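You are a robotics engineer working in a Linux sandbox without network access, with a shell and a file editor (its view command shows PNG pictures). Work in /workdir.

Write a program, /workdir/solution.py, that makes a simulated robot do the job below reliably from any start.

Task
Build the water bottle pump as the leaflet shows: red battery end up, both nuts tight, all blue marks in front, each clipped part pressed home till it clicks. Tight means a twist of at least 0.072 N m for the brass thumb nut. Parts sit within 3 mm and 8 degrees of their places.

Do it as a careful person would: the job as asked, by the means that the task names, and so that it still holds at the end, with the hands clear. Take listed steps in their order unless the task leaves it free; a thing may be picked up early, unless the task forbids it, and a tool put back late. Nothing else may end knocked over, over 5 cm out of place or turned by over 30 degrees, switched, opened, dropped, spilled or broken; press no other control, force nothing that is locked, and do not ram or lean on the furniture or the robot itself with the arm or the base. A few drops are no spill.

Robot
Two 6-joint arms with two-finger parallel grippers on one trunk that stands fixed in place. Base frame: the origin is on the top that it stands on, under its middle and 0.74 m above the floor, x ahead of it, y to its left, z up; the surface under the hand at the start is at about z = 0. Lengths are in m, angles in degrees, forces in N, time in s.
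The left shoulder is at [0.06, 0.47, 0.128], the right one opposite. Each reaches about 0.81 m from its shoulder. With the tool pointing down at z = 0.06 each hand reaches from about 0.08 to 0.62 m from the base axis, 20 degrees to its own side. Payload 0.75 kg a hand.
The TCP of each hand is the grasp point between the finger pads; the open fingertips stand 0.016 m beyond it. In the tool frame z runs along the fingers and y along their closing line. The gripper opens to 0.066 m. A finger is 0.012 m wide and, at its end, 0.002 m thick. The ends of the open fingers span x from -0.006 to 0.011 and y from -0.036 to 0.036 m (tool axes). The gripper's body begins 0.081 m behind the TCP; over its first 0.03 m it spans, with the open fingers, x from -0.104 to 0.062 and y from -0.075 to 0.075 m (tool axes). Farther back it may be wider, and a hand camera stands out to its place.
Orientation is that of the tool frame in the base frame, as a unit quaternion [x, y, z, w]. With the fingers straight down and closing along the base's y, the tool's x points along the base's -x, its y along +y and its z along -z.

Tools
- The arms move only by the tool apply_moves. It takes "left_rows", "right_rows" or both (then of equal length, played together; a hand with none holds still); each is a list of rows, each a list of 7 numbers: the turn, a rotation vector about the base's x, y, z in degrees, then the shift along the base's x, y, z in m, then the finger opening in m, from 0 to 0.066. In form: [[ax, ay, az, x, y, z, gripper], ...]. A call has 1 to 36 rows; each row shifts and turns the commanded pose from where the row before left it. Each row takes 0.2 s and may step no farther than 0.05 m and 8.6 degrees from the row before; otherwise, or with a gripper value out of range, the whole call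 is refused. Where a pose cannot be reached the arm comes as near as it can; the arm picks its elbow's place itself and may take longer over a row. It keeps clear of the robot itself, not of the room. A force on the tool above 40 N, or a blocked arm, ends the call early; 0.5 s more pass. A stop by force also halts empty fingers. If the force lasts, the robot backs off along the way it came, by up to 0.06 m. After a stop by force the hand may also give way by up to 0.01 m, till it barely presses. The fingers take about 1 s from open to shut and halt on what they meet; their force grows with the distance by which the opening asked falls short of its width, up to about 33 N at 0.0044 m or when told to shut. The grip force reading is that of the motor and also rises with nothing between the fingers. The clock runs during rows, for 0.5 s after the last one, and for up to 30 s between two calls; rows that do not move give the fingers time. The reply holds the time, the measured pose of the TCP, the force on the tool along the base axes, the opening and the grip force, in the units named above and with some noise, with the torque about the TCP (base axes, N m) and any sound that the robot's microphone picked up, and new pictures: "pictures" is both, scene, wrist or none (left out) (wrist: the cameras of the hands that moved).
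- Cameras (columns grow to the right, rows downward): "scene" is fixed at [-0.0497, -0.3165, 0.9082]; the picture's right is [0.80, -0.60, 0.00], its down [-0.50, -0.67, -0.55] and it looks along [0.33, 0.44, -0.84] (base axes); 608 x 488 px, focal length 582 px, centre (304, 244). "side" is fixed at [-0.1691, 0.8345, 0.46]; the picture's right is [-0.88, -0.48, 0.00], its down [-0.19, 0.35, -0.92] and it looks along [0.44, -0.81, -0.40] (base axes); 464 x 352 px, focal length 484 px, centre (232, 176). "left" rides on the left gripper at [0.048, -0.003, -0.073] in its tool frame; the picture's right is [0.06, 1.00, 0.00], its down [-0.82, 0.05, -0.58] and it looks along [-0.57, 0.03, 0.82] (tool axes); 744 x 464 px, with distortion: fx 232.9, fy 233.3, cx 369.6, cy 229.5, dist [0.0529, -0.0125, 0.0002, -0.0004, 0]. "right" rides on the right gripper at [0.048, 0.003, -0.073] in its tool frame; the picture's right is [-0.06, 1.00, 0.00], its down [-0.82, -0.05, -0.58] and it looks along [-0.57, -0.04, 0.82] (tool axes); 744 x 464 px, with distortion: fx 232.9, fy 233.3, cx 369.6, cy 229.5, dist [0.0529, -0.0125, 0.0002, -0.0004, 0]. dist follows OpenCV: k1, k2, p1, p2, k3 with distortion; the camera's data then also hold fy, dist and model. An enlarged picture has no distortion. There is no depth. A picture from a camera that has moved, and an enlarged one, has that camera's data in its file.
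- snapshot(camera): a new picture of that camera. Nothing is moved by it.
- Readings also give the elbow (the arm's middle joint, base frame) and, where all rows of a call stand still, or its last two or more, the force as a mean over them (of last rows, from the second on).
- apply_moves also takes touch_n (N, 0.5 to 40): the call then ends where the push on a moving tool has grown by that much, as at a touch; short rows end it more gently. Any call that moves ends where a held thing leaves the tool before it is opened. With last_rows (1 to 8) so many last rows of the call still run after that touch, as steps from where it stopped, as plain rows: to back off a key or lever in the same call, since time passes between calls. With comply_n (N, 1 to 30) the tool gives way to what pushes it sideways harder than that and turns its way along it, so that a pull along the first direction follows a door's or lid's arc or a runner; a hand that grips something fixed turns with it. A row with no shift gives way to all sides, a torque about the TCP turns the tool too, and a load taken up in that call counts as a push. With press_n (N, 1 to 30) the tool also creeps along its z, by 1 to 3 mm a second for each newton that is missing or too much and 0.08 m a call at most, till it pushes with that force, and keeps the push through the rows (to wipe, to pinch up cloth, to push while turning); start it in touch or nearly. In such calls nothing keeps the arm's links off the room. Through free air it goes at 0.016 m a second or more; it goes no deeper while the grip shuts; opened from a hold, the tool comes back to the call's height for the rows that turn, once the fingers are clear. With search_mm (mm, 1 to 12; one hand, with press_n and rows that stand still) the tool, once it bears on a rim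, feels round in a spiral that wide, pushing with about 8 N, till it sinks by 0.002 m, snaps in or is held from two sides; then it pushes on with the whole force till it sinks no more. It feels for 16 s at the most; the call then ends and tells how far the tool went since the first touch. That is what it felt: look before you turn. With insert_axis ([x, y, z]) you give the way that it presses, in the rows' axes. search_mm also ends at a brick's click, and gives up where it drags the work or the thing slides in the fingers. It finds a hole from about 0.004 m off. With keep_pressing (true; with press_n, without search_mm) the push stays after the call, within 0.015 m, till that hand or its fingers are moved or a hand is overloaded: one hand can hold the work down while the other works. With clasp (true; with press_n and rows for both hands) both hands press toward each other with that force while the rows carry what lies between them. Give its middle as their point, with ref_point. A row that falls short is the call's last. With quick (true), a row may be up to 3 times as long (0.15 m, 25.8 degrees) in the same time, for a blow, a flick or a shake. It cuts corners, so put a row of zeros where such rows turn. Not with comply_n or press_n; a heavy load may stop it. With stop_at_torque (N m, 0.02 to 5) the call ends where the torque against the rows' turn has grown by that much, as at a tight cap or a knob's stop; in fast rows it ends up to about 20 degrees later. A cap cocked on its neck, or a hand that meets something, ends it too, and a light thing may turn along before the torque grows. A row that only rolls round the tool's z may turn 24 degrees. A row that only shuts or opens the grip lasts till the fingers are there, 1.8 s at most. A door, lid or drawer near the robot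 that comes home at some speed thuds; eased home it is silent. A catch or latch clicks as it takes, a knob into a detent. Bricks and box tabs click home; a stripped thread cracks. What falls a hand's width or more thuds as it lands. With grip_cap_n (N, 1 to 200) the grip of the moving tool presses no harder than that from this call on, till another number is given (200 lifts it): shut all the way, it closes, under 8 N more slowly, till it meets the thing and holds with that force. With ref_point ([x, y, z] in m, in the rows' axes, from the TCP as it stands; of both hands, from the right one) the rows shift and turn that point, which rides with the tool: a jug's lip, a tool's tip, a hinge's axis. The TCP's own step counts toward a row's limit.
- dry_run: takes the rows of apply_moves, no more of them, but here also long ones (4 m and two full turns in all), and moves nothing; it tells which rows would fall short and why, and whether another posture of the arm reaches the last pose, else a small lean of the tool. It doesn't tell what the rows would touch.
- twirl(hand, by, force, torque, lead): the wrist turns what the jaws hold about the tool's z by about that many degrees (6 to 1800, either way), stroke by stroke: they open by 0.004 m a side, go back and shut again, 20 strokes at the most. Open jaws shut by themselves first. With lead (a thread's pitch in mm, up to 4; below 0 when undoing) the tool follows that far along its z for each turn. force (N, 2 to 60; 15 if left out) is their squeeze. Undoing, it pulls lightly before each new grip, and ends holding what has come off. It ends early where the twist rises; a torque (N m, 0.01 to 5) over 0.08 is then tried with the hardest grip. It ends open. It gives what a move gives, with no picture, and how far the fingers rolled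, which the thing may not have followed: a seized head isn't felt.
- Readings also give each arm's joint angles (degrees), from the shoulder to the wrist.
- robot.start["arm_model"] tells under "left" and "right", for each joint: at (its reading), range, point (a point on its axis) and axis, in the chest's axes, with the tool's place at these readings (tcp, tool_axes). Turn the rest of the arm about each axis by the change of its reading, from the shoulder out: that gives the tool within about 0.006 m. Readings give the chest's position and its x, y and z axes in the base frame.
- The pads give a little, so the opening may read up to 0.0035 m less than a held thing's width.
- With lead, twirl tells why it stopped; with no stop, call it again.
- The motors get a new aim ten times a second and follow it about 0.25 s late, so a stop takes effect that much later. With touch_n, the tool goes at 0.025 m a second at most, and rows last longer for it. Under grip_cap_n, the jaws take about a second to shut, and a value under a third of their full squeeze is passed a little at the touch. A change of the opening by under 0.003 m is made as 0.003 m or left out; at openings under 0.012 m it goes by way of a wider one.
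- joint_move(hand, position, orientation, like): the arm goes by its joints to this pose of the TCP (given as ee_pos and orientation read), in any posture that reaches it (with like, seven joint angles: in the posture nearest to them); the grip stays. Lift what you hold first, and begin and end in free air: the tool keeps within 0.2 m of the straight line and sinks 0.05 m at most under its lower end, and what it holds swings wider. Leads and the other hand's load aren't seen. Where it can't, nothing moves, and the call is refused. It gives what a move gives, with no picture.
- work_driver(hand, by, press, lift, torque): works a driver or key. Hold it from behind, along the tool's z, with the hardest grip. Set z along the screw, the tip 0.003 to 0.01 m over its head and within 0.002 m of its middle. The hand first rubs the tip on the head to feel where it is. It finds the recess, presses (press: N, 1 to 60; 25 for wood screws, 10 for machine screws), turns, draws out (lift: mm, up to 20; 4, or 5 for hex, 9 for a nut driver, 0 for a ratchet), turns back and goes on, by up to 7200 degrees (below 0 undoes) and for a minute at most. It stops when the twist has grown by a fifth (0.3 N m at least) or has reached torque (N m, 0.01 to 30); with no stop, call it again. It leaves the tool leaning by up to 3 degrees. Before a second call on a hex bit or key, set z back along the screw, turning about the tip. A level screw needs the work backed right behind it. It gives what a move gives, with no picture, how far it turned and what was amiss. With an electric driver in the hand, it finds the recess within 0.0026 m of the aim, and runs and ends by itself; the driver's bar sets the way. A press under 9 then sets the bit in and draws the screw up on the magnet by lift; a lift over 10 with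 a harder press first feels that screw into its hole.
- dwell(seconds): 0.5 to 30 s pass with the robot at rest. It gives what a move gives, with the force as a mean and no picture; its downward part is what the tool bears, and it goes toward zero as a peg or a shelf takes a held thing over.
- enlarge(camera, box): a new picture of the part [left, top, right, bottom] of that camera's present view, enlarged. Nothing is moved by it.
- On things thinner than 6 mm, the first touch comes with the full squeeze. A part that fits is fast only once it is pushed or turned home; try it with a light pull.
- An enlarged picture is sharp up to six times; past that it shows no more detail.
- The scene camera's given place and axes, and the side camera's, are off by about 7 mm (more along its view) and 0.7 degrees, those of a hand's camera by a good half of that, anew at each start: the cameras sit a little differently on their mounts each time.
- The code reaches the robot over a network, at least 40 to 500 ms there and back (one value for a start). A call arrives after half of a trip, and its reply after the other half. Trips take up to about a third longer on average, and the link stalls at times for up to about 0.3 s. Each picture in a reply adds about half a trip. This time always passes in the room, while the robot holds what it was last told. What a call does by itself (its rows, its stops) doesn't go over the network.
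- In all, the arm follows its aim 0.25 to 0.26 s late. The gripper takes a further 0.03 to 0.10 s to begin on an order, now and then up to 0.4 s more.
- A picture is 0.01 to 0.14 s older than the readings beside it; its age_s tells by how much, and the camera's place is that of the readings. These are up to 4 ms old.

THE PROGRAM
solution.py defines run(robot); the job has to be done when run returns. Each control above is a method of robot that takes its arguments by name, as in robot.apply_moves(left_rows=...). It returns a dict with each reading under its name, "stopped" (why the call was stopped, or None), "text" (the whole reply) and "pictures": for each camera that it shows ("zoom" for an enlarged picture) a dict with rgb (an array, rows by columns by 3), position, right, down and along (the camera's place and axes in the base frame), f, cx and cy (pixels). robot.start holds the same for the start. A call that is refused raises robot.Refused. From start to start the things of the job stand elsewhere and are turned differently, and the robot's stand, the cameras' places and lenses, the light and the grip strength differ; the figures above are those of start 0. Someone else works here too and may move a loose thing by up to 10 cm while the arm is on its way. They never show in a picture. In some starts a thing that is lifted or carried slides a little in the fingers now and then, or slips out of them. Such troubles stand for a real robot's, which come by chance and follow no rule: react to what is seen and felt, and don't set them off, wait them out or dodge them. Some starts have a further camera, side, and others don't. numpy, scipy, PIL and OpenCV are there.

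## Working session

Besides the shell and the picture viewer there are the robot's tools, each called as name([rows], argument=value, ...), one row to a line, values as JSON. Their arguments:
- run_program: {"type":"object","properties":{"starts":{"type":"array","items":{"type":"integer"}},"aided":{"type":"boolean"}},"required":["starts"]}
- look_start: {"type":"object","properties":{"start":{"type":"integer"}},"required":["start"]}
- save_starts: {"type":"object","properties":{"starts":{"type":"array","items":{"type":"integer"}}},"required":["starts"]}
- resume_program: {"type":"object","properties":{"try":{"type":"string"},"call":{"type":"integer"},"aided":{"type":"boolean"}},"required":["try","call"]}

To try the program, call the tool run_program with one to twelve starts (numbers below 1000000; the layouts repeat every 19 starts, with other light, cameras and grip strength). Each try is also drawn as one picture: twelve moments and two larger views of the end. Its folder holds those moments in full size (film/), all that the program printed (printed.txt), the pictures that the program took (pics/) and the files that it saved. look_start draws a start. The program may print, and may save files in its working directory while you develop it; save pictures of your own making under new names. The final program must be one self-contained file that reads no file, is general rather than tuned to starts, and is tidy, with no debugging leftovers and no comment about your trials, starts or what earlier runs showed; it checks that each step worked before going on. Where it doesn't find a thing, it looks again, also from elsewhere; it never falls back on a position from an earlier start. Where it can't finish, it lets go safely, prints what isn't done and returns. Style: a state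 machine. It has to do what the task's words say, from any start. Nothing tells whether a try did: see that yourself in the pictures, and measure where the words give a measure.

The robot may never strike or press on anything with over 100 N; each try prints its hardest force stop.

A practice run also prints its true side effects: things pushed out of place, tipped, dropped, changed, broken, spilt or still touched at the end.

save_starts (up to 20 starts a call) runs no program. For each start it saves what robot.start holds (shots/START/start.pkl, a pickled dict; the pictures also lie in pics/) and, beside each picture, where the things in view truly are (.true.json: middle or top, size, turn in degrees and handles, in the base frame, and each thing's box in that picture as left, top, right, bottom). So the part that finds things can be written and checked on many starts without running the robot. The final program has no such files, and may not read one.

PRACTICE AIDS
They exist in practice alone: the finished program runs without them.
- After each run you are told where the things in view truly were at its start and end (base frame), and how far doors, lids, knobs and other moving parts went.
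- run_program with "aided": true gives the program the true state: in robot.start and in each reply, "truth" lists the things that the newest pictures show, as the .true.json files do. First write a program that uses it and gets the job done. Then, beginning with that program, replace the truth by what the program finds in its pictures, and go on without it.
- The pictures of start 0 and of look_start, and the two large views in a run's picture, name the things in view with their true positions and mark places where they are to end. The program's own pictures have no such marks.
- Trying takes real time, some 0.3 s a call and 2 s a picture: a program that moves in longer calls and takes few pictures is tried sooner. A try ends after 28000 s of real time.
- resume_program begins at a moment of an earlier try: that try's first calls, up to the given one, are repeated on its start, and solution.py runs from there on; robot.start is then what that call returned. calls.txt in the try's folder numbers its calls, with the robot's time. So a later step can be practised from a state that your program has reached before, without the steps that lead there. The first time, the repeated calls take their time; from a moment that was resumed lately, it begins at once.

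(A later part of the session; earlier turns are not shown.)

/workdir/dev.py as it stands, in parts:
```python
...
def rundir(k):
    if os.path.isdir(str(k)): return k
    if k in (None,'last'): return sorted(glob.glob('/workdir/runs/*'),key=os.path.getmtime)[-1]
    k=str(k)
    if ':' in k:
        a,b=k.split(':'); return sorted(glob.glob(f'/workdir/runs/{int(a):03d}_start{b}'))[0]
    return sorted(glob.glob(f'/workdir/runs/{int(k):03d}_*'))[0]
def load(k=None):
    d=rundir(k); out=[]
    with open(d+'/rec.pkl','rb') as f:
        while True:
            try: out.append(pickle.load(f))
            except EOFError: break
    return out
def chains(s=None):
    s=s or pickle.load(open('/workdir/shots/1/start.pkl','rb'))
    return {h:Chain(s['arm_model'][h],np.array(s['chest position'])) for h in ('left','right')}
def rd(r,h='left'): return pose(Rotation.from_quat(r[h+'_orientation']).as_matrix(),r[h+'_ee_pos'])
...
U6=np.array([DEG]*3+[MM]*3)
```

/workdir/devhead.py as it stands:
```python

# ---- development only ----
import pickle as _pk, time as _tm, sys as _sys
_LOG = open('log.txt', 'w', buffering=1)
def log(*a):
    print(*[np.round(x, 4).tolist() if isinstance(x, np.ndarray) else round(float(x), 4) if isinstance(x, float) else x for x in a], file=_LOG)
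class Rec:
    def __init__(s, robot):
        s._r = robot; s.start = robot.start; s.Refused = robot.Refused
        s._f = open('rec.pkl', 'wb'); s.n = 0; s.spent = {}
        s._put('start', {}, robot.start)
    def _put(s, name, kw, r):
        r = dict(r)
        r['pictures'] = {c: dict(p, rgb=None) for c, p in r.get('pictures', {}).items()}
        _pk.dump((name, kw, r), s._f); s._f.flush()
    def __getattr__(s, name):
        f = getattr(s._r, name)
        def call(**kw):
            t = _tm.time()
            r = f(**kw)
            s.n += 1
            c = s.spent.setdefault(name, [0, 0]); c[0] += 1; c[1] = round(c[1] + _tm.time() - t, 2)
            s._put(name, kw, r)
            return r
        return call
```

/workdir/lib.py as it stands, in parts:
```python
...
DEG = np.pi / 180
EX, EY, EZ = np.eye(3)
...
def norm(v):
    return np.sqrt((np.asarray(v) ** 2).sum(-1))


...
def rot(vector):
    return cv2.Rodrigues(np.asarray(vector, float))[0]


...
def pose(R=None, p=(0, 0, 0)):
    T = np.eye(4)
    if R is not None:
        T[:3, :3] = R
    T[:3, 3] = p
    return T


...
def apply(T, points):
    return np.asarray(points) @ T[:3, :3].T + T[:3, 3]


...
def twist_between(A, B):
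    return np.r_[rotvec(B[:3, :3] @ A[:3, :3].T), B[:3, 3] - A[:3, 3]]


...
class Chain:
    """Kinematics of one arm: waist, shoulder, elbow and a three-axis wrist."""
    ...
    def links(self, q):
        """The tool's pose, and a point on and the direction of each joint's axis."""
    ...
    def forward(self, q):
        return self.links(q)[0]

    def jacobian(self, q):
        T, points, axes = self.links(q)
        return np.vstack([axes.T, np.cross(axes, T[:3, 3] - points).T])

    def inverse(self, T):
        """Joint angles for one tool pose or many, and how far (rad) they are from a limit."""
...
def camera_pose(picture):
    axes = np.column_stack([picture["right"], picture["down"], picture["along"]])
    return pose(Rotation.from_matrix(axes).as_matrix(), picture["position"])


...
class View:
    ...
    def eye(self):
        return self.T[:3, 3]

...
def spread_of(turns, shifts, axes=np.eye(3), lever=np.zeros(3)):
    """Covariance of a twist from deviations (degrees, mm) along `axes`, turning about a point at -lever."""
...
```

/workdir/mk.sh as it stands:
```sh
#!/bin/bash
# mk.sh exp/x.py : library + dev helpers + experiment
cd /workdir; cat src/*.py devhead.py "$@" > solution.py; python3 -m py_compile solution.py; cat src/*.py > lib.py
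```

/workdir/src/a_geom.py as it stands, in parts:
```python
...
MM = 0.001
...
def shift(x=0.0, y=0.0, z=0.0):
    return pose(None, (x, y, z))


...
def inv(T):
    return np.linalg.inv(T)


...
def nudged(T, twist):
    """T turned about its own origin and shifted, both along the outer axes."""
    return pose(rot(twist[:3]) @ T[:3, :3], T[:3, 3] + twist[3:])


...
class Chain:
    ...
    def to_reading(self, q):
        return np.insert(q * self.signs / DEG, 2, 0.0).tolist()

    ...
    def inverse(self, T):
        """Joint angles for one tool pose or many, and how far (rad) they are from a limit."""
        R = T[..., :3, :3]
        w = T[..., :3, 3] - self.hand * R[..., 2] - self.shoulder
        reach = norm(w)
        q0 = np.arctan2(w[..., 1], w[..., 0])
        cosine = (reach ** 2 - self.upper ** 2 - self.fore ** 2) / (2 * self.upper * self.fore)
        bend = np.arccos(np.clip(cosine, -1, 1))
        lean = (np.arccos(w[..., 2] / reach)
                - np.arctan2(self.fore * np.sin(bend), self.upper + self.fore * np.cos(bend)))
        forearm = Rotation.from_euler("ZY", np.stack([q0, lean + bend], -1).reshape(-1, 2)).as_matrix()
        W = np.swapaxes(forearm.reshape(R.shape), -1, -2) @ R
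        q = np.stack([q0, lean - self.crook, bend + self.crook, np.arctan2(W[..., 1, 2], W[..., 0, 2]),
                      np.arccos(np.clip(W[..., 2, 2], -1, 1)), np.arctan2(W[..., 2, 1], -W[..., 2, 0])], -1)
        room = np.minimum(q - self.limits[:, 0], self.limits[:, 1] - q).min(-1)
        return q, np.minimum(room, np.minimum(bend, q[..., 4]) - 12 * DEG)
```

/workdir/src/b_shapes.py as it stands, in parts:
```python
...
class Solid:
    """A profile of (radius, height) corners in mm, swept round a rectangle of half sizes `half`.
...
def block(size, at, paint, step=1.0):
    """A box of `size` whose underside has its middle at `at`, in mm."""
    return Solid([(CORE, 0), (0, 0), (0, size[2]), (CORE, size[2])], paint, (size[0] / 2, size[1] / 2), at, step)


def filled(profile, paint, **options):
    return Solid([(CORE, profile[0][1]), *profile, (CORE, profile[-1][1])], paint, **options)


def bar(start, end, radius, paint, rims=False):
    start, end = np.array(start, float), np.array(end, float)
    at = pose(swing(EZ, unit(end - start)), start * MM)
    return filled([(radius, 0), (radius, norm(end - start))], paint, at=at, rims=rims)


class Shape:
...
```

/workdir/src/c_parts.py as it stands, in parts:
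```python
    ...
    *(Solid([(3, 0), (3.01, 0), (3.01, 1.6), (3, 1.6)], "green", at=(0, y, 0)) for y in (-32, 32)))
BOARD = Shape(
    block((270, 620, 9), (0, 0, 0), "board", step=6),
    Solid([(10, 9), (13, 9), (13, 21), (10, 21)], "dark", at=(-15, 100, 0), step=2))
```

```bash
cd /workdir && cat > t8.py <<'E'
from dev import *
for run,h in (('6:2','left'),('6:3','left'),('6:2','right')):
  R=load(run);p=None;S=np.zeros(6);print(run,h)
  for n,kw,r in R[:28]:
    if n=='apply_moves':
        S+=np.array(kw[h+'_rows'])[:,:6].sum(0)*[1,1,1,1e3,1e3,1e3]
        T=rd(r,h)
        if p is not None: d=twist_between(p,T)/U6;print(S,d if np.abs(d).max()>1e-6 else '')
        p=T
E
python3 t8.py
```

```text
6:2 left
[ 2.85 -0.19  0.08 18.92 13.21 -5.25] [ 0.   0.   0.   0.1  0.  -0.3]
[ 2.88 -0.19  0.08 19.11 13.34 -5.3 ] [-0.    0.   -0.11  0.    0.    0.  ]
[ 2.91 -0.19  0.08 19.29 13.48 -5.35] 
[ 2.93 -0.19  0.08 19.47 13.61 -5.41] [ 0.   0.   0.   0.9 -1.  -0.7]
[ 2.96 -0.19  0.08 19.66 13.75 -5.46] [0.  0.  0.  0.8 0.7 0.3]
[ 2.99 -0.19  0.08 19.84 13.89 -5.51] [0.  0.  0.  0.  0.1 0. ]
[ 3.02 -0.2   0.08 20.02 14.02 -5.56] 
[ 3.05 -0.2   0.08 20.21 14.16 -5.61] [0.  0.  0.  0.5 0.4 0. ]
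[ 3.08 -0.2   0.09 20.39 14.3  -5.66] 
[ 3.1  -0.2   0.09 20.57 14.43 -5.71] 
[ 3.13 -0.2   0.09 20.76 14.57 -5.76] [ 0.   0.   0.   0.3  0.3 -0.1]
[ 3.16 -0.2   0.09 20.94 14.71 -5.81] [ 0.47  0.04  0.11  0.9   0.3  -0.7 ]
[ 3.19 -0.2   0.09 21.12 14.84 -5.87] [ 0.11 -0.02 -0.    0.2   0.1   0.  ]
[ 3.22 -0.2   0.09 21.3  14.98 -5.92] [-0.11  0.02  0.    0.4  -0.3  -0.2 ]
[ 3.25 -0.2   0.09 21.49 15.12 -5.97] 
[ 3.27 -0.2   0.09 21.67 15.25 -6.02] 
[ 3.3  -0.2   0.1  21.85 15.39 -6.07] [-0.13 -0.09 -0.12  0.5   0.1   0.  ]
[ 3.33 -0.2   0.1  22.04 15.53 -6.12] 
[ 3.36 -0.2   0.1  22.22 15.67 -6.17] 
[ 3.39 -0.2   0.1  22.4  15.8  -6.22] [ 0.36  0.06 -0.    0.4   0.2  -0.9 ]
[ 3.41 -0.2   0.1  22.58 15.94 -6.27] 
[ 3.44 -0.2   0.1  22.76 16.08 -6.32] 
[ 3.47 -0.21  0.1  22.95 16.22 -6.37] [ 0.02  0.11  0.    0.5   0.4  -0.3 ]
[ 3.5  -0.21  0.1  23.13 16.36 -6.42] 
6:3 left
[ 2.85 -0.19  0.08 18.92 13.22 -5.26] 
[ 2.88 -0.19  0.08 19.11 13.35 -5.31] 
[ 2.91 -0.19  0.08 19.29 13.49 -5.36] [-0.    0.   -0.11  0.1  -0.1  -0.5 ]
[ 2.93 -0.19  0.08 19.47 13.63 -5.41] 
[ 2.96 -0.19  0.08 19.66 13.76 -5.47] 
[ 2.99 -0.19  0.08 19.84 13.9  -5.52] [ 0.   0.   0.   0.   0.1 -0.4]
[ 3.02 -0.19  0.08 20.02 14.04 -5.57] [0.  0.  0.  0.8 0.4 0.2]
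[ 3.05 -0.2   0.09 20.21 14.17 -5.62] [ 0.   0.   0.   0.   0.  -0.3]
[ 3.08 -0.2   0.09 20.39 14.31 -5.67] 
[ 3.1  -0.2   0.09 20.57 14.45 -5.72] 
[ 3.13 -0.2   0.09 20.76 14.58 -5.77] [0.  0.  0.  0.9 0.6 0.1]
[ 3.16 -0.2   0.09 20.94 14.72 -5.82] [ 0.   0.   0.   0.   0.  -0.2]
[ 3.19 -0.2   0.09 21.12 14.86 -5.87] [ 0.49  0.15  0.12  1.3   0.   -0.7 ]
[ 3.22 -0.2   0.09 21.3  14.99 -5.93] 
[ 3.25 -0.2   0.09 21.49 15.13 -5.98] [ 0.   0.   0.   0.2 -0.4  0.9]
[ 3.27 -0.2   0.1  21.67 15.27 -6.03] 
[ 3.3  -0.2   0.1  21.85 15.41 -6.08] 
[ 3.33 -0.2   0.1  22.03 15.54 -6.13] [ 0.   0.   0.   0.3 -0.3 -0.4]
[ 3.36 -0.2   0.1  22.22 15.68 -6.18] 
[ 3.39 -0.2   0.1  22.4  15.82 -6.23] [-0.02 -0.11 -0.    0.1  -0.1   0.  ]
[ 3.41 -0.2   0.1  22.58 15.96 -6.28] [ 0.   0.   0.   0.4  0.7 -0.4]
[ 3.44 -0.2   0.1  22.76 16.09 -6.33] [ 0.1  -0.13 -0.01  0.3   0.3   0.  ]
[ 3.47 -0.2   0.1  22.95 16.23 -6.38] 
[ 3.5  -0.21  0.11 23.13 16.37 -6.43] [-0.02 -0.11 -0.    0.3  -0.5   0.  ]
6:2 right
[ 1.44  2.43 -0.43 -0.85 19.49 -1.88] 
[ 1.45  2.45 -0.43 -0.86 19.68 -1.9 ] 
[ 1.47  2.48 -0.44 -0.88 19.87 -1.92] [-0.    0.   -0.11  0.3   0.5   0.2 ]
[ 1.48  2.5  -0.44 -0.89 20.07 -1.94] 
[ 1.5   2.53 -0.44 -0.91 20.26 -1.96] 
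[ 1.51  2.55 -0.45 -0.92 20.46 -1.97] 
[ 1.52  2.58 -0.45 -0.93 20.65 -1.99] [ 0.   0.   0.  -0.3  1.  -0.1]
[ 1.54  2.6  -0.46 -0.95 20.84 -2.01] 
[ 1.55  2.63 -0.46 -0.96 21.04 -2.03] 
[ 1.56  2.65 -0.46 -0.98 21.23 -2.05] [-0.03  0.23  0.    0.2   0.8  -0.6 ]
[ 1.58  2.67 -0.47 -0.99 21.42 -2.06] 
[ 1.59  2.7  -0.47 -1.   21.62 -2.08] [ 0.02 -0.11 -0.    0.3   0.3   0.2 ]
[ 1.6   2.72 -0.48 -1.02 21.81 -2.1 ] 
[ 1.62  2.75 -0.48 -1.03 22.   -2.12] 
[ 1.63  2.77 -0.48 -1.05 22.2  -2.14] 
[ 1.64  2.8  -0.49 -1.06 22.39 -2.15] [-0.02  0.11  0.   -0.1   0.8   0.  ]
[ 1.66  2.82 -0.49 -1.08 22.59 -2.17] 
[ 1.67  2.85 -0.49 -1.09 22.78 -2.19] 
[ 1.68  2.87 -0.5  -1.11 22.97 -2.21] 
[ 1.7   2.9  -0.5  -1.12 23.17 -2.22] [0.  0.  0.  0.3 0.2 0.2]
[ 1.71  2.92 -0.51 -1.14 23.36 -2.24] 
[ 1.72  2.95 -0.51 -1.15 23.55 -2.26] 
[ 1.73  2.97 -0.51 -1.17 23.75 -2.28] [ 0.1   0.13 -0.   -0.7   1.4   0.3 ]
[ 1.75  3.   -0.52 -1.18 23.94 -2.3 ] 
```

```bash
cd /workdir && cat > exp/sysid.py <<'E'
def run(robot):
    robot=Rec(robot); s=robot.start
    rng=np.random.default_rng(0)
    C={h:Chain(s['arm_model'][h],np.array(s['chest position'])) for h in ('left','right')}
    DOWN=np.diag([-1.,1,-1]);cmd={};out=[];sg={'left':1,'right':-1}
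    home={'left':pose(rot(EZ*-.3)@DOWN,[.345,.12,.2]),'right':pose(rot(EZ*.3)@DOWN,[.40,-.42,.16])}
    def jm(h,T):
        robot.joint_move(hand=h,position=T[:3,3].tolist(),orientation=Rotation.from_matrix(T[:3,:3]).as_quat().tolist());cmd[h]=T
    def go(Q,tag,n=1,still=0,g=0.066):
        kw={};q0={h:C[h].inverse(cmd[h])[0] for h in Q}
        while True:
            for h in Q:
                P=[cmd[h]]+[C[h].forward(q0[h]+(Q[h]-q0[h])*i/n) for i in range(1,n+1)]
                kw[h+'_rows']=[[*(t[:3]/DEG),*t[3:],g] for t in (twist_between(a,b) for a,b in zip(P,P[1:]))]+[[0]*6+[g]]*still
            if all(norm(r[:3])<8.5 and norm(r[3:6])<.049 for v in kw.values() for r in v): break
            n+=1
        for h in Q: cmd[h]=C[h].forward(Q[h])
        r=robot.apply_moves(**kw);r.pop('pictures');out.append((tag,q0,dict(Q),r))
        if r['stopped']: log(tag,r['stopped'])
        _pk.dump(out,open('out.pkl','wb'))
    jm('right',home['right']);jm('left',home['left'])
    H={h:C[h].inverse(home[h])[0] for h in C};Q=dict(H)
    d=np.array([1,1,-1,1,1,1])*DEG
    for n,still in ((1,0),(4,0),(4,3)):
      for i in range(8):
        go({h:H[h]-2.5*d for h in C},'back',1);go(H,f'app{n}{still}',n,still)
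    for i in range(50):
        for h in C:
            while True:
                T=pose(rot(np.r_[rng.normal(size=2)*.4,0])@rot(EZ*rng.uniform(-3,3))@DOWN,[rng.uniform(.2,.42),sg[h]*rng.uniform(.14,.38),rng.uniform(.19,.3)])
                q,room=C[h].inverse(T);W=apply(T,[0,0,-.15])
                if room>.1 and np.abs(q-Q[h]).max()<1.3 and T[2,2]<-.7 and W[1]*sg[h]>.15 and W[0]<.45 and norm(T[:2,3]-C[h].shoulder[:2])>.22: break
            Q[h]=q
        go(Q,'big',1,1)
        if i%5==0: go(Q,'still',1,2)
    h='right';go(H,'home')
    for x in (.5,.35):
        go({h:C[h].inverse(pose(DOWN,[x,-.47,.1]))[0]},'over',4,g=0.)
        for z in (.05,.04,.03,.025,.02,.015,.01,.005,0,-.005,-.01,-.015,-.02,-.01,0,.01,.02,.03,.06):
            go({h:C[h].inverse(pose(DOWN,[x,-.47,z]))[0]},'press',2,2,g=0.)
            if out[-1][3]['stopped']: jm(h,pose(DOWN,[x,-.47,.1]));break
E
./mk.sh exp/sysid.py
```

```text
(no output)
```

run_program(starts=[2,3,24])

```text
start 2: the program ran to its end; ended at 223 s after 133 calls; force stops 2, the hardest at 48 N; side effects: none; picture: runs/007_start2/film.png
truly, at the start (base frame, m): red valve middle [0.284, 0.089, 0.017], turned -16.0 degrees; blue battery middle [0.296, 0.21, 0.042], turned -46.0 degrees; white spacer middle [0.31, 0.25, 0.043], turned -90.0 degrees; white spacer middle [0.31, 0.31, 0.043], turned -90.0 degrees; green circuit board middle [0.395, 0.25, 0.027], turned -90.0 degrees; blue lamp ring middle [0.352, -0.177, 0.013], turned 150.0 degrees; pump head middle [0.253, 0.183, 0.02], turned 93.0 degrees; pump motor middle [0.231, 0.431, 0.012], turned -140.0 degrees; brass thumb nut middle [0.24, -0.015, 0.014], turned -90.0 degrees; brass thumb nut middle [0.238, -0.114, 0.014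], turned -102.0 degrees; black pump shell middle [0.447, -0.019, 0.038], turned -28.0 degrees; grey pump lid middle [0.32, -0.05, 0.022], turned -90.0 degrees; silver key middle [0.167, -0.127, 0.008], turned 61.0 degrees; steel spout middle [0.469, -0.115, 0.011], turned 142.0 degrees; pump base middle [0.345, 0.085, 0.067], turned -90.0 degrees; pump parts board middle [0.325, 0.085, 0.026], turned -90.0 degrees
truly, at the end (base frame, m): red valve middle [0.284, 0.089, 0.017], turned -16.0 degrees; blue battery middle [0.296, 0.21, 0.042], turned -46.0 degrees; white spacer middle [0.31, 0.25, 0.043], turned -90.0 degrees; white spacer middle [0.31, 0.31, 0.043], turned -90.0 degrees; green circuit board middle [0.395, 0.25, 0.027], turned -90.0 degrees; blue lamp ring middle [0.352, -0.177, 0.013], turned 150.0 degrees; pump head middle [0.253, 0.183, 0.02], turned 93.0 degrees; pump motor middle [0.231, 0.431, 0.012], turned -140.0 degrees; brass thumb nut middle [0.24, -0.015, 0.014], turned -90.0 degrees; brass thumb nut middle [0.238, -0.114, 0.014], turned -102.0 degrees; black pump shell middle [0.447, -0.019, 0.038], turned -28.0 degrees; grey pump lid middle [0.32, -0.05, 0.022], turned -90.0 degrees; silver key middle [0.167, -0.127, 0.008], turned 61.0 degrees; steel spout middle [0.469, -0.115, 0.011], turned 142.0 degrees; pump base middle [0.345, 0.085, 0.067], turned -90.0 degrees; pump parts board middle [0.325, 0.085, 0.026], turned -90.0 degrees

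start 3: the program ran to its end; ended at 221 s after 133 calls; force stops 2, the hardest at 48 N; side effects: none; picture: runs/007_start3/film.png
truly, at the start (base frame, m): red valve middle [0.394, 0.338, 0.017], turned -26.0 degrees; blue battery middle [0.328, 0.196, 0.042], turned 158.0 degrees; white spacer middle [0.31, 0.25, 0.043], turned -90.0 degrees; white spacer middle [0.31, 0.31, 0.043], turned -90.0 degrees; green circuit board middle [0.395, 0.25, 0.027], turned -90.0 degrees; blue lamp ring middle [0.146, -0.161, 0.004], turned 96.0 degrees; pump head middle [0.355, 0.365, 0.02], turned 75.0 degrees; pump motor middle [0.262, 0.137, 0.021], turned -40.0 degrees; brass thumb nut middle [0.24, -0.015, 0.014], turned -90.0 degrees; brass thumb nut middle [0.24, -0.07, 0.014], turned -90.0 degrees; black pump shell middle [0.415, -0.016, 0.038], turned 169.0 degrees; grey pump lid middle [0.304, -0.076, 0.022], turned 100.0 degrees; silver key middle [0.215, -0.138, 0.017], turned 42.0 degrees; steel spout middle [0.401, -0.114, 0.016], turned 142.0 degrees; green staff t-shirt middle [0.588, 0.398, 0.048], its own corners (two of the hem, then the upper outer ends) [[0.682, 0.406, 0.008], [0.578, 0.378, 0.006], [0.668, 0.527, 0.016], [0.657, 0.338, 0.005]], the middle of its top edge [0.477, 0.43, 0.008], 12% lying open; tea towel middle [0.291, 0.532, 0.02], its own corners [[0.404, 0.457, 0.029], [0.404, 0.606, 0.005], [0.19, 0.606, 0.005], [0.182, 0.461, 0.024]], 25% lying open
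truly, at the end (base frame, m): red valve middle [0.394, 0.338, 0.017], turned -26.0 degrees; blue battery middle [0.328, 0.196, 0.042], turned 158.0 degrees; white spacer middle [0.31, 0.25, 0.043], turned -90.0 degrees; white spacer middle [0.31, 0.31, 0.043], turned -90.0 degrees; green circuit board middle [0.395, 0.25, 0.027], turned -90.0 degrees; blue lamp ring middle [0.146, -0.161, 0.004], turned 96.0 degrees; pump head middle [0.355, 0.365, 0.02], turned 75.0 degrees; pump motor middle [0.262, 0.137, 0.021], turned -40.0 degrees; brass thumb nut middle [0.24, -0.015, 0.014], turned -90.0 degrees; brass thumb nut middle [0.24, -0.07, 0.014], turned -90.0 degrees; black pump shell middle [0.415, -0.016, 0.038], turned 169.0 degrees; grey pump lid middle [0.304, -0.076, 0.022], turned 100.0 degrees; silver key middle [0.215, -0.138, 0.017], turned 42.0 degrees; steel spout middle [0.401, -0.114, 0.016], turned 142.0 degrees; pump base middle [0.345, 0.085, 0.067], turned -90.0 degrees; pump parts board middle [0.325, 0.085, 0.026], turned -90.0 degrees

start 24: the program ran to its end; ended at 246 s after 133 calls; force stops 2, the hardest at 46 N; side effects: none; picture: runs/007_start24/film.png
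truly, at the start (base frame, m): red valve middle [0.363, 0.371, 0.017], turned -19.0 degrees; blue battery middle [0.292, 0.212, 0.042], turned -64.0 degrees; white spacer middle [0.31, 0.25, 0.043], turned -90.0 degrees; white spacer middle [0.31, 0.31, 0.043], turned -90.0 degrees; green circuit board middle [0.395, 0.25, 0.027], turned -90.0 degrees; blue lamp ring middle [0.284, -0.13, 0.013], turned 31.0 degrees; pump head middle [0.246, 0.022, 0.02], turned -10.0 degrees; pump motor middle [0.284, 0.126, 0.021], turned -13.0 degrees; brass thumb nut middle [0.248, -0.044, 0.014], turned 90.0 degrees; brass thumb nut middle [0.233, -0.11, 0.014], turned 2.0 degrees; black pump shell middle [0.404, -0.034, 0.038], turned 83.0 degrees; grey pump lid middle [0.32, -0.05, 0.022], turned -90.0 degrees; silver key middle [0.309, -0.234, 0.007], turned -78.0 degrees; steel spout middle [0.434, -0.143, 0.015], turned 120.0 degrees; pump base middle [0.345, 0.085, 0.067], turned -90.0 degrees; pump parts board middle [0.325, 0.085, 0.026], turned -90.0 degrees
truly, at the end (base frame, m): red valve middle [0.363, 0.371, 0.017], turned -19.0 degrees; blue battery middle [0.292, 0.212, 0.042], turned -64.0 degrees; white spacer middle [0.31, 0.25, 0.043], turned -90.0 degrees; white spacer middle [0.31, 0.31, 0.043], turned -90.0 degrees; green circuit board middle [0.395, 0.25, 0.027], turned -90.0 degrees; blue lamp ring middle [0.284, -0.13, 0.013], turned 31.0 degrees; pump head middle [0.246, 0.022, 0.02], turned -10.0 degrees; pump motor middle [0.284, 0.126, 0.021], turned -13.0 degrees; brass thumb nut middle [0.248, -0.044, 0.014], turned 90.0 degrees; brass thumb nut middle [0.233, -0.11, 0.014], turned 2.0 degrees; black pump shell middle [0.404, -0.034,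 0.038], turned 83.0 degrees; grey pump lid middle [0.32, -0.05, 0.022], turned -90.0 degrees; silver key middle [0.309, -0.234, 0.007], turned -78.0 degrees; steel spout middle [0.434, -0.143, 0.015], turned 120.0 degrees; pump base middle [0.345, 0.085, 0.067], turned -90.0 degrees; pump parts board middle [0.325, 0.085, 0.026], turned -90.0 degrees
```

```bash
cd /workdir && cat > t8.py <<'E'
from dev import *
C=chains()
for run in ('7:2','7:3','7:24'):
  O=pickle.load(open(rundir(run)+'/out.pkl','rb'));print(run)
  for tag in ('app10','app40','app43'):
    for h in C:
        D=np.array([twist_between(C[h].forward(Q[h]),rd(r,h))/U6 for t,q0,Q,r in O if t==tag]);print(tag,h,D.mean(0),D.std(0))
  if run=='7:2':
    for t,q0,Q,r in O:
        if t=='press':
            h='right';q=C[h].inverse(rd(r,h))[0];print(C[h].forward(Q[h])[[0,2],3]*1e3,np.array(r[h+'_ee_pos'])*1e3,r[h+'_contact_force'],(q-Q[h])/DEG,C[h].jacobian(q).T@np.r_[r[h+'_ft_torque'],r[h+'_contact_force']],r['stopped'])
    for a,b in zip(O,O[1:]):
        if b[0]=='still': print('still',twist_between(rd(a[3]),rd(b[3]))/U6)
E
python3 t8.py
```

```text
7:2
app10 left [ 0.89  0.98  0.15 -3.11  1.54 -8.65] [0.06 0.13 0.12 0.6  0.44 0.23]
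app10 right [-0.41  1.2   0.09 -4.67 -2.85 -6.51] [0.1  0.1  0.1  0.4  0.29 0.32]
app40 left [ 0.97  0.87 -0.03 -3.71  1.27 -8.84] [0.1  0.11 0.11 0.3  0.42 0.36]
app40 right [-0.34  1.21 -0.04 -3.85 -3.05 -7.36] [0.09 0.12 0.14 0.34 0.3  0.29]
app43 left [ 1.04  0.93 -0.01 -2.31  2.07 -9.66] [0.12 0.07 0.12 0.45 0.42 0.37]
app43 right [-0.31  1.3   0.11 -3.29 -2.99 -8.19] [0.13 0.13 0.06 0.38 0.25 0.35]
[500.02  49.96] [ 500.1 -469.6   46.4] [1.2, 0.1, 1.6] [ 0.01  0.72 -0.42  0.13  0.39 -0.38] [ 0.13 -0.74 -0.77 -0.01 -0.18 -0.09] None
[500.02  39.96] [ 499.9 -469.6   36. ] [1.1, -0.8, 1.7] [ 0.01  0.66 -0.25  0.13  0.16 -0.28] [-0.29 -0.76 -0.73 -0.16 -0.13 -0.06] None
[500.02  29.96] [ 499.8 -469.4   25.9] [1.3, -0.1, 1.5] [ 0.04  0.67 -0.24  0.13  0.14 -0.25] [-0.   -0.72 -0.77 -0.05 -0.19 -0.04] None
[500.02  24.96] [ 499.6 -469.6   20.5] [0.6, -0.1, 1.5] [ 0.01  0.68 -0.17  0.13  0.06 -0.28] [ 0.01 -0.68 -0.56 -0.05 -0.08 -0.05] None
[500.02  19.96] [ 499.2 -469.5   15.7] [0.6, -1.0, 2.8] [ 0.03  0.61 -0.09  0.13  0.05 -0.27] [-0.41 -1.2  -0.83 -0.2  -0.01 -0.03] None
[500.02  14.96] [ 499.2 -469.6   15.6] [-2.3, -1.1, 13.2] [ 0.01  0.13 -0.36  0.13  0.81 -0.28] [-0.49 -5.27 -2.27 -0.18  0.76  0.01] None
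[500.02   9.96] [ 499.1 -469.6   15.5] [-6.1, -0.3, 19.6] [ 0.01 -0.44 -0.48  0.13  1.38 -0.28] [-0.07 -7.49 -2.38 -0.09  1.68 -0.06] None
[500.01   4.96] [ 499.1 -469.6   15.5] [-10.6, -0.8, 26.3] [ 0.01 -1.01 -0.62  0.13  1.98 -0.29] [-0.37 -9.81 -2.38 -0.04  2.69  0.02] None
[500.01  -0.04] [ 499.  -469.6   15.4] [-12.0, -1.7, 34.3] [ 0.01 -1.67 -0.6   0.13  2.38 -0.29] [ -0.73 -12.99  -3.76  -0.25   3.12  -0.01] None
[500.01  -5.04] [ 499.3 -467.8   16. ] [-0.1, -0.3, 0.9] [ 0.14 -2.27 -0.82  0.4   3.1  -0.3 ] [-0.2  -0.39 -0.2  -0.01  0.01  0.07] stopped in row 3 (right hand): the force on the tool passed its limit at 45 N (the readings are from after the stop); the commanded pose is now the measured one
[350.03  49.96] [ 348.8 -468.5   49.2] [1.0, 0.1, 1.8] [ 0.32  0.16 -0.01  0.    0.31  0.09] [ 0.02 -0.56 -0.77  0.03 -0.16  0.01] None
[350.03  39.96] [ 348.8 -468.8   38.8] [0.8, 0.7, 2.7] [ 0.26  0.28 -0.07  0.    0.36  0.14] [ 0.14 -0.76 -0.85  0.15 -0.07  0.06] None
[350.02  29.96] [ 349.  -468.9   28.8] [0.9, 0.3, 2.2] [ 0.24  0.26 -0.04  0.    0.24  0.12] [ 0.05 -0.66 -0.79  0.09 -0.12  0.04] None
[350.02  24.96] [ 349.7 -469.    23.6] [1.2, -0.2, 1.6] [ 0.22  0.4  -0.17  0.    0.23  0.1 ] [-0.1  -0.54 -0.78 -0.   -0.19  0.04] None
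[350.02  19.96] [ 349.3 -469.1   18.7] [-0.1, 1.3, 2.0] [ 0.28  0.32 -0.1  -0.15  0.23  0.27] [ 0.31 -0.52 -0.34  0.24  0.07  0.07] None
[350.02  14.96] [ 349.5 -469.1   15.7] [-1.8, 0.4, 9.7] [ 0.28  0.06 -0.27 -0.16  0.68  0.27] [ 0.09 -2.44 -1.17  0.09  0.54  0.03] None
[350.02   9.95] [ 349.5 -469.1   15.5] [-7.5, 0.4, 28.4] [ 0.28 -0.68 -0.56 -0.16  1.7   0.38] [ 0.1  -6.94 -2.57  0.07  1.98  0.02] None
[350.02   4.95] [ 349.5 -469.    15.7] [0.1, -0.8, 3.7] [ 0.22 -1.49 -0.86  0.    2.81  0.21] [-0.29 -1.12 -0.87 -0.07 -0.05  0.06] stopped in row 3 (right hand): the force on the tool passed its limit at 48 N (the readings are from after the stop); the commanded pose is now the measured one
still [ 0.   0.   0.  -0.1  0.   0. ]
still [ 0.21 -0.15  0.    0.6   0.6   0.3 ]
still [0. 0. 0. 0. 0. 0.]
still [-0.11  0.04  0.01  0.    0.    0.1 ]
still [ 0.07  0.22  0.16 -0.3   0.3  -0.1 ]
still [0. 0. 0. 0. 0. 0.]
still [0.  0.  0.  0.1 0.  0. ]
still [0. 0. 0. 0. 0. 0.]
still [0.  0.  0.  0.1 0.  0. ]
still [ 0.   0.   0.   0.  -0.1  0.1]
7:3
app10 left [ 0.9   0.95  0.21 -2.92  2.86 -8.6 ] [0.12 0.1  0.13 1.05 0.81 1.39]
app10 right [-0.43  1.01  0.17 -4.1  -0.96 -6.  ] [0.07 0.07 0.11 1.47 0.93 0.85]
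app40 left [ 0.92  0.85 -0.02 -3.41  0.16 -9.17] [0.04 0.1  0.11 0.77 0.86 0.42]
app40 right [-0.33  1.06  0.09 -4.23 -2.65 -7.36] [0.05 0.13 0.14 0.35 0.72 0.55]
app43 left [ 0.95  0.83 -0.03 -2.5   1.52 -9.15] [0.07 0.1  0.09 0.67 0.67 0.5 ]
app43 right [-0.33  1.23  0.07 -3.3  -2.21 -7.29] [0.1  0.13 0.15 0.86 0.53 0.47]
7:24
app10 left [ 0.78  1.01  0.14 -3.35  1.65 -8.27] [0.09 0.1  0.14 1.   0.89 0.92]
app10 right [-0.49  1.13  0.26 -5.19 -2.01 -6.24] [0.09 0.07 0.1  0.91 0.68 0.6 ]
app40 left [ 0.92  1.02 -0.05 -4.25  0.8  -8.97] [0.11 0.07 0.11 0.64 0.47 0.32]
app40 right [-0.32  1.08  0.05 -3.94 -2.71 -6.93] [0.07 0.12 0.07 0.54 0.76 0.49]
app43 left [  0.91   0.96   0.02  -2.85   1.42 -10.05] [0.09 0.09 0.16 0.77 0.39 0.46]
app43 right [-0.3   1.19 -0.05 -3.07 -2.8  -7.83] [0.1  0.13 0.12 0.58 0.55 0.55]
```

```bash
cd /workdir && cat > t8.py <<'E'
from dev import *
C=chains()
def lev(c,q):
    T,p,a=c.links(q)
    return np.array([np.where(np.arange(6)<k,(np.cross(x-p,-EZ)*a).sum(1),0) for x,k in ((p[2],2),(p[3],3),(apply(T,[0,0,-.1]),6))])
for run in ('7:2','7:3','7:24'):
  O=pickle.load(open(rundir(run)+'/out.pkl','rb'))
  for h,c in C.items():
    D=[(c.inverse(rd(r,h))[0]-Q[h],Q[h]-q0[h],*lev(c,Q[h])) for t,q0,Q,r in O if t=='big']
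    D=np.array(D);s=''
    for j in range(6):
        d=D[np.abs(D[:,1,j])>2.5*DEG][:,:,j];sg=np.sign(d[:,1])
        A=np.column_stack([-sg]+([d[:,4]] if j in(3,4) else [-sg*np.abs(d[:,4]),d[:,4],1+0*sg] if j in(1,2) else []))
        x=np.linalg.lstsq(A,d[:,0]/DEG,rcond=None)[0];s+=f' j{j}{x}±{np.std(A@x-d[:,0]/DEG):.2f}'
    print(run,h[0],s)
E
python3 t8.py
```

```text
7:2 l  j0[0.26]±0.21 j1[-0.33  2.28  2.7  -0.36]±0.22 j2[ 0.61 -0.41  0.56  0.86]±0.27 j3[0.15 5.12]±0.24 j4[0.12 3.8 ]±0.27 j5[0.31]±0.25
7:2 r  j0[0.37]±0.20 j1[ 0.22  0.7   3.66 -0.31]±0.12 j2[-0.07  1.78  2.31 -0.14]±0.17 j3[0.1  5.74]±0.21 j4[0.12 1.13]±0.19 j5[0.31]±0.31
7:3 l  j0[0.21]±0.25 j1[ 0.15  0.96  3.18 -0.54]±0.23 j2[ 0.05  1.42 -0.1   1.01]±0.37 j3[0.19 4.62]±0.25 j4[0.01 8.27]±0.29 j5[0.33]±0.31
7:3 r  j0[0.28]±0.23 j1[0.25 0.59 2.48 0.05]±0.20 j2[-0.07  2.    4.07 -0.69]±0.28 j3[0.14 5.31]±0.20 j4[0.18 1.76]±0.28 j5[0.35]±0.27
7:24 l  j0[0.35]±0.21 j1[-0.48  2.88  2.46 -0.13]±0.25 j2[ 0.58 -0.17  0.05  0.87]±0.34 j3[0.2  4.56]±0.22 j4[0.12 3.35]±0.24 j5[0.35]±0.29
7:24 r  j0[0.35]±0.20 j1[-0.1   1.92  3.55 -0.21]±0.18 j2[ 0.54  0.22  2.95 -0.39]±0.21 j3[0.18 5.77]±0.20 j4[0.19 0.56]±0.21 j5[0.34]±0.29
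```

```bash
cd /workdir
python3 - <<'E'
import re
s=open('src/a_geom.py').read()
s=s.replace('''        """Joint angles for one tool pose or many, and how far (rad) they are from a limit."""''','''        """Joint angles for one tool pose or many; out of reach, the arm is stretched."""''')
s=s.replace('''        q = np.stack([q0, lean - self.crook, bend + self.crook, np.arctan2(W[..., 1, 2], W[..., 0, 2]),
                      np.arccos(np.clip(W[..., 2, 2], -1, 1)), np.arctan2(W[..., 2, 1], -W[..., 2, 0])], -1)
        room = np.minimum(q - self.limits[:, 0], self.limits[:, 1] - q).min(-1)
        return q, np.minimum(room, np.minimum(bend, q[..., 4]) - 12 * DEG)
''','''        return np.stack([q0, lean - self.crook, bend + self.crook, np.arctan2(W[..., 1, 2], W[..., 0, 2]),
                         np.arccos(np.clip(W[..., 2, 2], -1, 1)), np.arctan2(W[..., 2, 1], -W[..., 2, 0])], -1)

    def room(self, q):
        """How far (rad) the joints are from their limits and from a stretched elbow or wrist."""
        room = np.minimum(q - self.limits[:, 0], self.limits[:, 1] - q).min(-1)
        return np.minimum(room, np.minimum(q[..., 2] - self.crook, q[..., 4]) - 10 * DEG)
''')
open('src/a_geom.py','w').write(s)
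s=open('src/c_parts.py').read()
s=s[:s.index('BOARD = ')]+'''BOARD = Shape(
    block((270, 620, 9), (-20, 0, -9), "board", step=6),
    tube(9.45, 12.7, 0, 11, "dark", at=(-35, 100, 0)), tube(4.4, 13, 0, 6.6, "dark", at=(-105, 225, 0)),
    tube(3.7, 10.4, 0, 7.3, "dark", at=(-105, -245, 0)), tube(3.9, 9.2, 0, 8.5, "dark", at=(50, -283, 0)),
    block((16, 5.5, 44), (50, -245, 0), "dark", step=2), filled([(36, 0), (36, 13.7)], "dark", step=2),
    *(block((32, 7.4, 12), (50, y, 0), "dark", step=2) for y in (142, 188)),
    *(block((9, 34, 28), (x, 0, 0), "dark", step=2) for x in (-33.2, 33.2)))
'''
open('src/c_parts.py','w').write(s)
s=open('src/b_shapes.py').read()
s=s.replace('''def bar(start''','''def tube(inner, outer, bottom, top, paint, **options):
    return Solid([(inner, bottom), (outer, bottom), (outer, top), (inner, top)], paint, **options)


def bar(start''')
open('src/b_shapes.py','w').write(s)
E
cat > src/e_arm.py <<'E'


# ---------------------------------------------------------------------------
# Arms: calibration of joints and camera, and moves that allow for sag and friction
# ---------------------------------------------------------------------------

WIDE_OPEN = 0.066
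DOWN = np.diag([-1.0, 1.0, -1.0])


class Trouble(Exception):
    """A step did not work out."""


def carry_twist(lever):
    """The matrix that restates a twist about a point `lever` farther on."""
    matrix = np.eye(6)
    matrix[3:, :3] = np.cross(np.eye(3), lever).T
    return matrix


class Calibration:
    """The errors of an arm's joint zeros, of its stand and of its camera's mount."""

    DOUBT = np.r_[np.array([1, 0.6, 0.6, 3, 3, 3, 0.4, 0.4, 1.5]) * DEG, np.array([15, 15, 5]) * MM,
                  np.full(3, 0.5 * DEG), np.full(3, 5 * MM)]
    FLOOR = spread_of(0.06, 0.15)

    def __init__(self, chain, mount):
        self.chain, self.drawn_mount, self.sightings = chain, mount, []
        self.spread = np.diag(self.DOUBT ** 2)
        self.adopt(np.zeros(18))

    def adopt(self, errors):
        shoulder = shift(*self.chain.shoulder)
        self.errors, self.zeros = errors, errors[:6]
        self.stand = nudged(shoulder, errors[6:12]) @ inv(shoulder)
        self.mount = nudged(self.drawn_mount, errors[12:])

    def tool(self, q):
        return self.stand @ self.chain.forward(q + self.zeros)

    def influence(self, q, point):
        """How the errors move a frame at `point` that rides with the camera."""
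        T = self.tool(q)
        return np.hstack([carry_twist(point - T[:3, 3]) @ self.chain.jacobian(q + self.zeros),
                          carry_twist(point - self.chain.shoulder),
                          carry_twist(point - apply(T, self.mount[:3, 3])) @ np.kron(np.eye(2), T[:3, :3])])

    def doubt(self, q, point):
        J = self.influence(q, point)
        return J @ self.spread @ J.T + self.FLOOR

    def add(self, q, seen, known, spread):
        """Learn from a thing whose pose is `known` and that the camera has `seen` in its own frame."""
        self.sightings.append((q, seen, known, inv(spread + self.FLOOR)))
        for trust in (1e6, 1e6, 100, 20, 20):
            H = np.diag(self.DOUBT ** -2)
            g = -H @ self.errors
            for q, seen, known, weight in self.sightings:
                miss = twist_between(self.tool(q) @ self.mount @ seen, known)
                weight = weight / (1 + miss @ weight @ miss / trust)
                J = self.influence(q, known[:3, 3])
                H, g = H + J.T @ weight @ J, g + J.T @ weight @ miss
            self.adopt(self.errors + np.linalg.solve(H, g))
        self.spread = inv(H)


class Arm:
    SAG = np.array([0, 2.4, 2.3, 5, 2, 0]) * DEG
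    FRICTION = np.array([0.28, 0.1, 0.1, 0.2, 0.17, 0.25]) * DEG
    LOAD_FRICTION = np.array([0, 1.3, 1.4, 0, 0, 0]) * DEG
    STIFFNESS = np.array([150, 320, 300, 25, 75, 20])

    def __init__(self, robot, name):
        start = robot.start
        self.robot, self.name = robot, name
        self.chain = Chain(start["arm_model"][name], np.array(start["chest position"]))
        self.lens = start["pictures"][name]
        self.note(start)
        self.calibration = Calibration(self.chain, inv(self.chain.forward(self.q)) @ camera_pose(self.lens))
        self.aim, self.opening = self.q, WIDE_OPEN
        self.trim = np.zeros((2, 6))

    def note(self, reply):
        R = Rotation.from_quat(reply[self.name + "_orientation"]).as_matrix()
        self.q = self.chain.inverse(pose(R, reply[self.name + "_ee_pos"]))
        self.width, self.reply = reply[self.name + "_grip_width"], reply

    @property
    def T(self):
        return self.calibration.tool(self.q)

    @property
    def camera(self):
        return self.T @ self.calibration.mount

    def joints(self, T):
        """The readings at which the tool has the pose (or poses) T, and the room that the joints have there."""
        q = self.chain.inverse(inv(self.calibration.stand) @ T)
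        read = q - self.calibration.zeros
        return read, np.minimum(self.chain.room(read), q[..., 2] - self.chain.crook - 6 * DEG)

    def lag(self, q, ways):
        """How far the joints stay off their aims when they come to q in the given directions."""
        T, points, axes = self.chain.links(q)
        levers = (np.cross(EZ, apply(T, -0.1 * EZ) - points) * axes).sum(1)
        friction = self.FRICTION + self.LOAD_FRICTION * np.abs(levers)
        return self.SAG * levers + self.trim[0] - ways * (friction + self.trim[1])

    def rows_to(self, start, aim):
        step = twist_between(self.chain.forward(start), self.chain.forward(aim))
        if norm(step[:3]) > 8.5 * DEG or norm(step[3:]) > 0.049:
            return self.rows_to(start, (start + aim) / 2) + self.rows_to((start + aim) / 2, aim)
        return [[*(step[:3] / DEG).tolist(), *step[3:].tolist(), float(self.opening)]]

    def send(self, aims, **options):
        """Play joint aims, one row each."""
        rows = [row for start, aim in zip([self.aim, *aims], aims) for row in self.rows_to(start, aim)]
        self.aim = aims[-1]
        for first in range(0, len(rows), 36):
            self.note(self.robot.apply_moves(**{self.name + "_rows": rows[first:first + 36]}, **options))
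            if self.reply["stopped"]:
                self.aim = self.q
                raise Trouble(self.reply["stopped"])

    def take_aim(self):
        """Make the commanded pose known by commanding the present one; only in free air."""
        aim = self.q - self.lag(self.q, 0)
        T = self.chain.forward(aim)
        self.note(self.robot.joint_move(hand=self.name, position=T[:3, 3].tolist(), like=self.chain.to_reading(aim),
                                        orientation=Rotation.from_matrix(T[:3, :3]).as_quat().tolist()))
        self.aim = aim

    def follow(self, path, speed=0.22):
        """Go through joint readings, slowing down toward the last."""
        path = np.array([self.q, *path])
        legs = np.diff(path, axis=0)
        ways = np.sign(legs) * (np.abs(legs) > 0.02 * DEG)
        twists = np.array([self.chain.jacobian(q + leg / 2) @ leg for q, leg in zip(path, legs)])
        marks = np.r_[0, np.cumsum(np.maximum(norm(twists[:, 3:]), 0.32 * norm(twists[:, :3])) + 1e-9)]
        left, step = [0.0], min(1.5 * MM, 0.2 * speed)
        while left[-1] + step < marks[-1]:
            left.append(left[-1] + step)
            step = min(2.5 * step, 0.2 * speed)
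        aims = [self.q - self.lag(self.q, 0.6 * ways[0])]
        for mark in marks[-1] - np.array(left[::-1]):
            i = min(np.searchsorted(marks, mark), len(legs)) - 1
            q = path[i] + legs[i] * (mark - marks[i]) / (marks[i + 1] - marks[i])
            aims.append(q - self.lag(q, ways[i]))
        self.send(aims + aims[-1:])
        return ways[-1]

    def creep(self, q):
        """A short, slow move through free air, from which the joints' lag is learnt."""
        before = self.q
        ways = self.follow([q], 0.03)
        miss = (self.q - q) * np.abs(ways)
        miss[(self.q - before) * ways < 0.02 * DEG] *= 2
        self.trim += 0.2 * np.array([miss, -ways * miss])

    def settle(self, T, point=np.zeros(3), tolerance=0.4 * MM, tries=10):
        """Bring a point of the tool to where pose T has it, moving as few joints as will do."""
        goal = self.joints(T)[0]
        weights = np.array([0.05, 0.05, 0.05, 1, 1, 0.5])
        J = weights[:, None] * (carry_twist(T[:3, :3] @ point) @ self.chain.jacobian(goal))
        choices = [np.array(choice) for choice in itertools.product((0, 1), repeat=6)]
        solvers = [choice[:, None] * np.linalg.pinv(J * choice) for choice in choices]
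        for k in range(tries):
            miss = J @ (goal - self.q)
            if norm(miss) < tolerance:
                break
            steps = [solver @ miss for solver in solvers[1:]]
            self.creep(self.q + min(steps, key=lambda step: norm(miss - J @ step) + 0.1 * MM * np.count_nonzero(step)))
        return k

    def grip(self, opening, **options):
        self.opening = opening
        self.send([self.aim], **options)

    def picture(self, points):
        """An enlarged picture of the hand's camera that just holds the points."""
        lens, local = self.lens, apply(inv(self.camera), points)
        rays = local[:, :2] / np.maximum(local[:, 2:], 0.01)
        square = np.minimum((rays ** 2).sum(1, keepdims=True), 4)
        pixels = rays * (1 + lens["dist"][0] * square + lens["dist"][1] * square ** 2) * lens["f"] + [lens["cx"], lens["cy"]]
        full = np.array(lens["rgb"].shape[1::-1])
        size = np.clip(np.ptp(pixels, axis=0), full[1] / 6, full)
        corner = np.clip((pixels.min(0) + pixels.max(0) - size) / 2, 0, full - size)
        picture = self.robot.enlarge(camera=self.name, box=np.r_[corner, corner + size].tolist())["pictures"]["zoom"]
        self.q = self.chain.inverse(camera_pose(picture) @ inv(self.calibration.drawn_mount))
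        return picture
E
cat > exp/settle.py <<'E'
def run(robot):
    robot=Rec(robot); rng=np.random.default_rng(0)
    L,R=Arm(robot,'left'),Arm(robot,'right')
    R.take_aim();L.take_aim()
    R.follow([R.joints(pose(DOWN,[.35,-.45,.22]))[0]])
    for i in range(14):
        T=pose(rot(EZ*rng.uniform(-1.6,1.6))@DOWN,[.345,rng.uniform(.02,.1),rng.uniform(.15,.17)])
        L.follow([L.joints(shift(z=.035)@T)[0]]);e0=twist_between(shift(z=.035)@T,L.T)[3:]/MM
        L.creep(L.joints(shift(z=.01)@T)[0]);e1=twist_between(shift(z=.01)@T,L.T)[3:]/MM
        k=L.settle(shift(z=.01)@T);e2=twist_between(shift(z=.01)@T,L.T)/([DEG]*3+[MM]*3)
        L.follow([L.joints(shift(z=.006)@T)[0]],0.02);e3=twist_between(shift(z=.006)@T,L.T)[3:]/MM
        L.follow([L.joints(T)[0]],0.02);e4=twist_between(T,L.T)[3:]/MM
        log(e0.round(1),e1.round(1),k,e2.round(1),e3.round(1),e4.round(1))
        L.follow([L.joints(shift(0,.1,.05)@T)[0]])
    log((L.trim/DEG).round(2),robot.spent)
E
./mk.sh exp/settle.py
```

```text
(no output)
```

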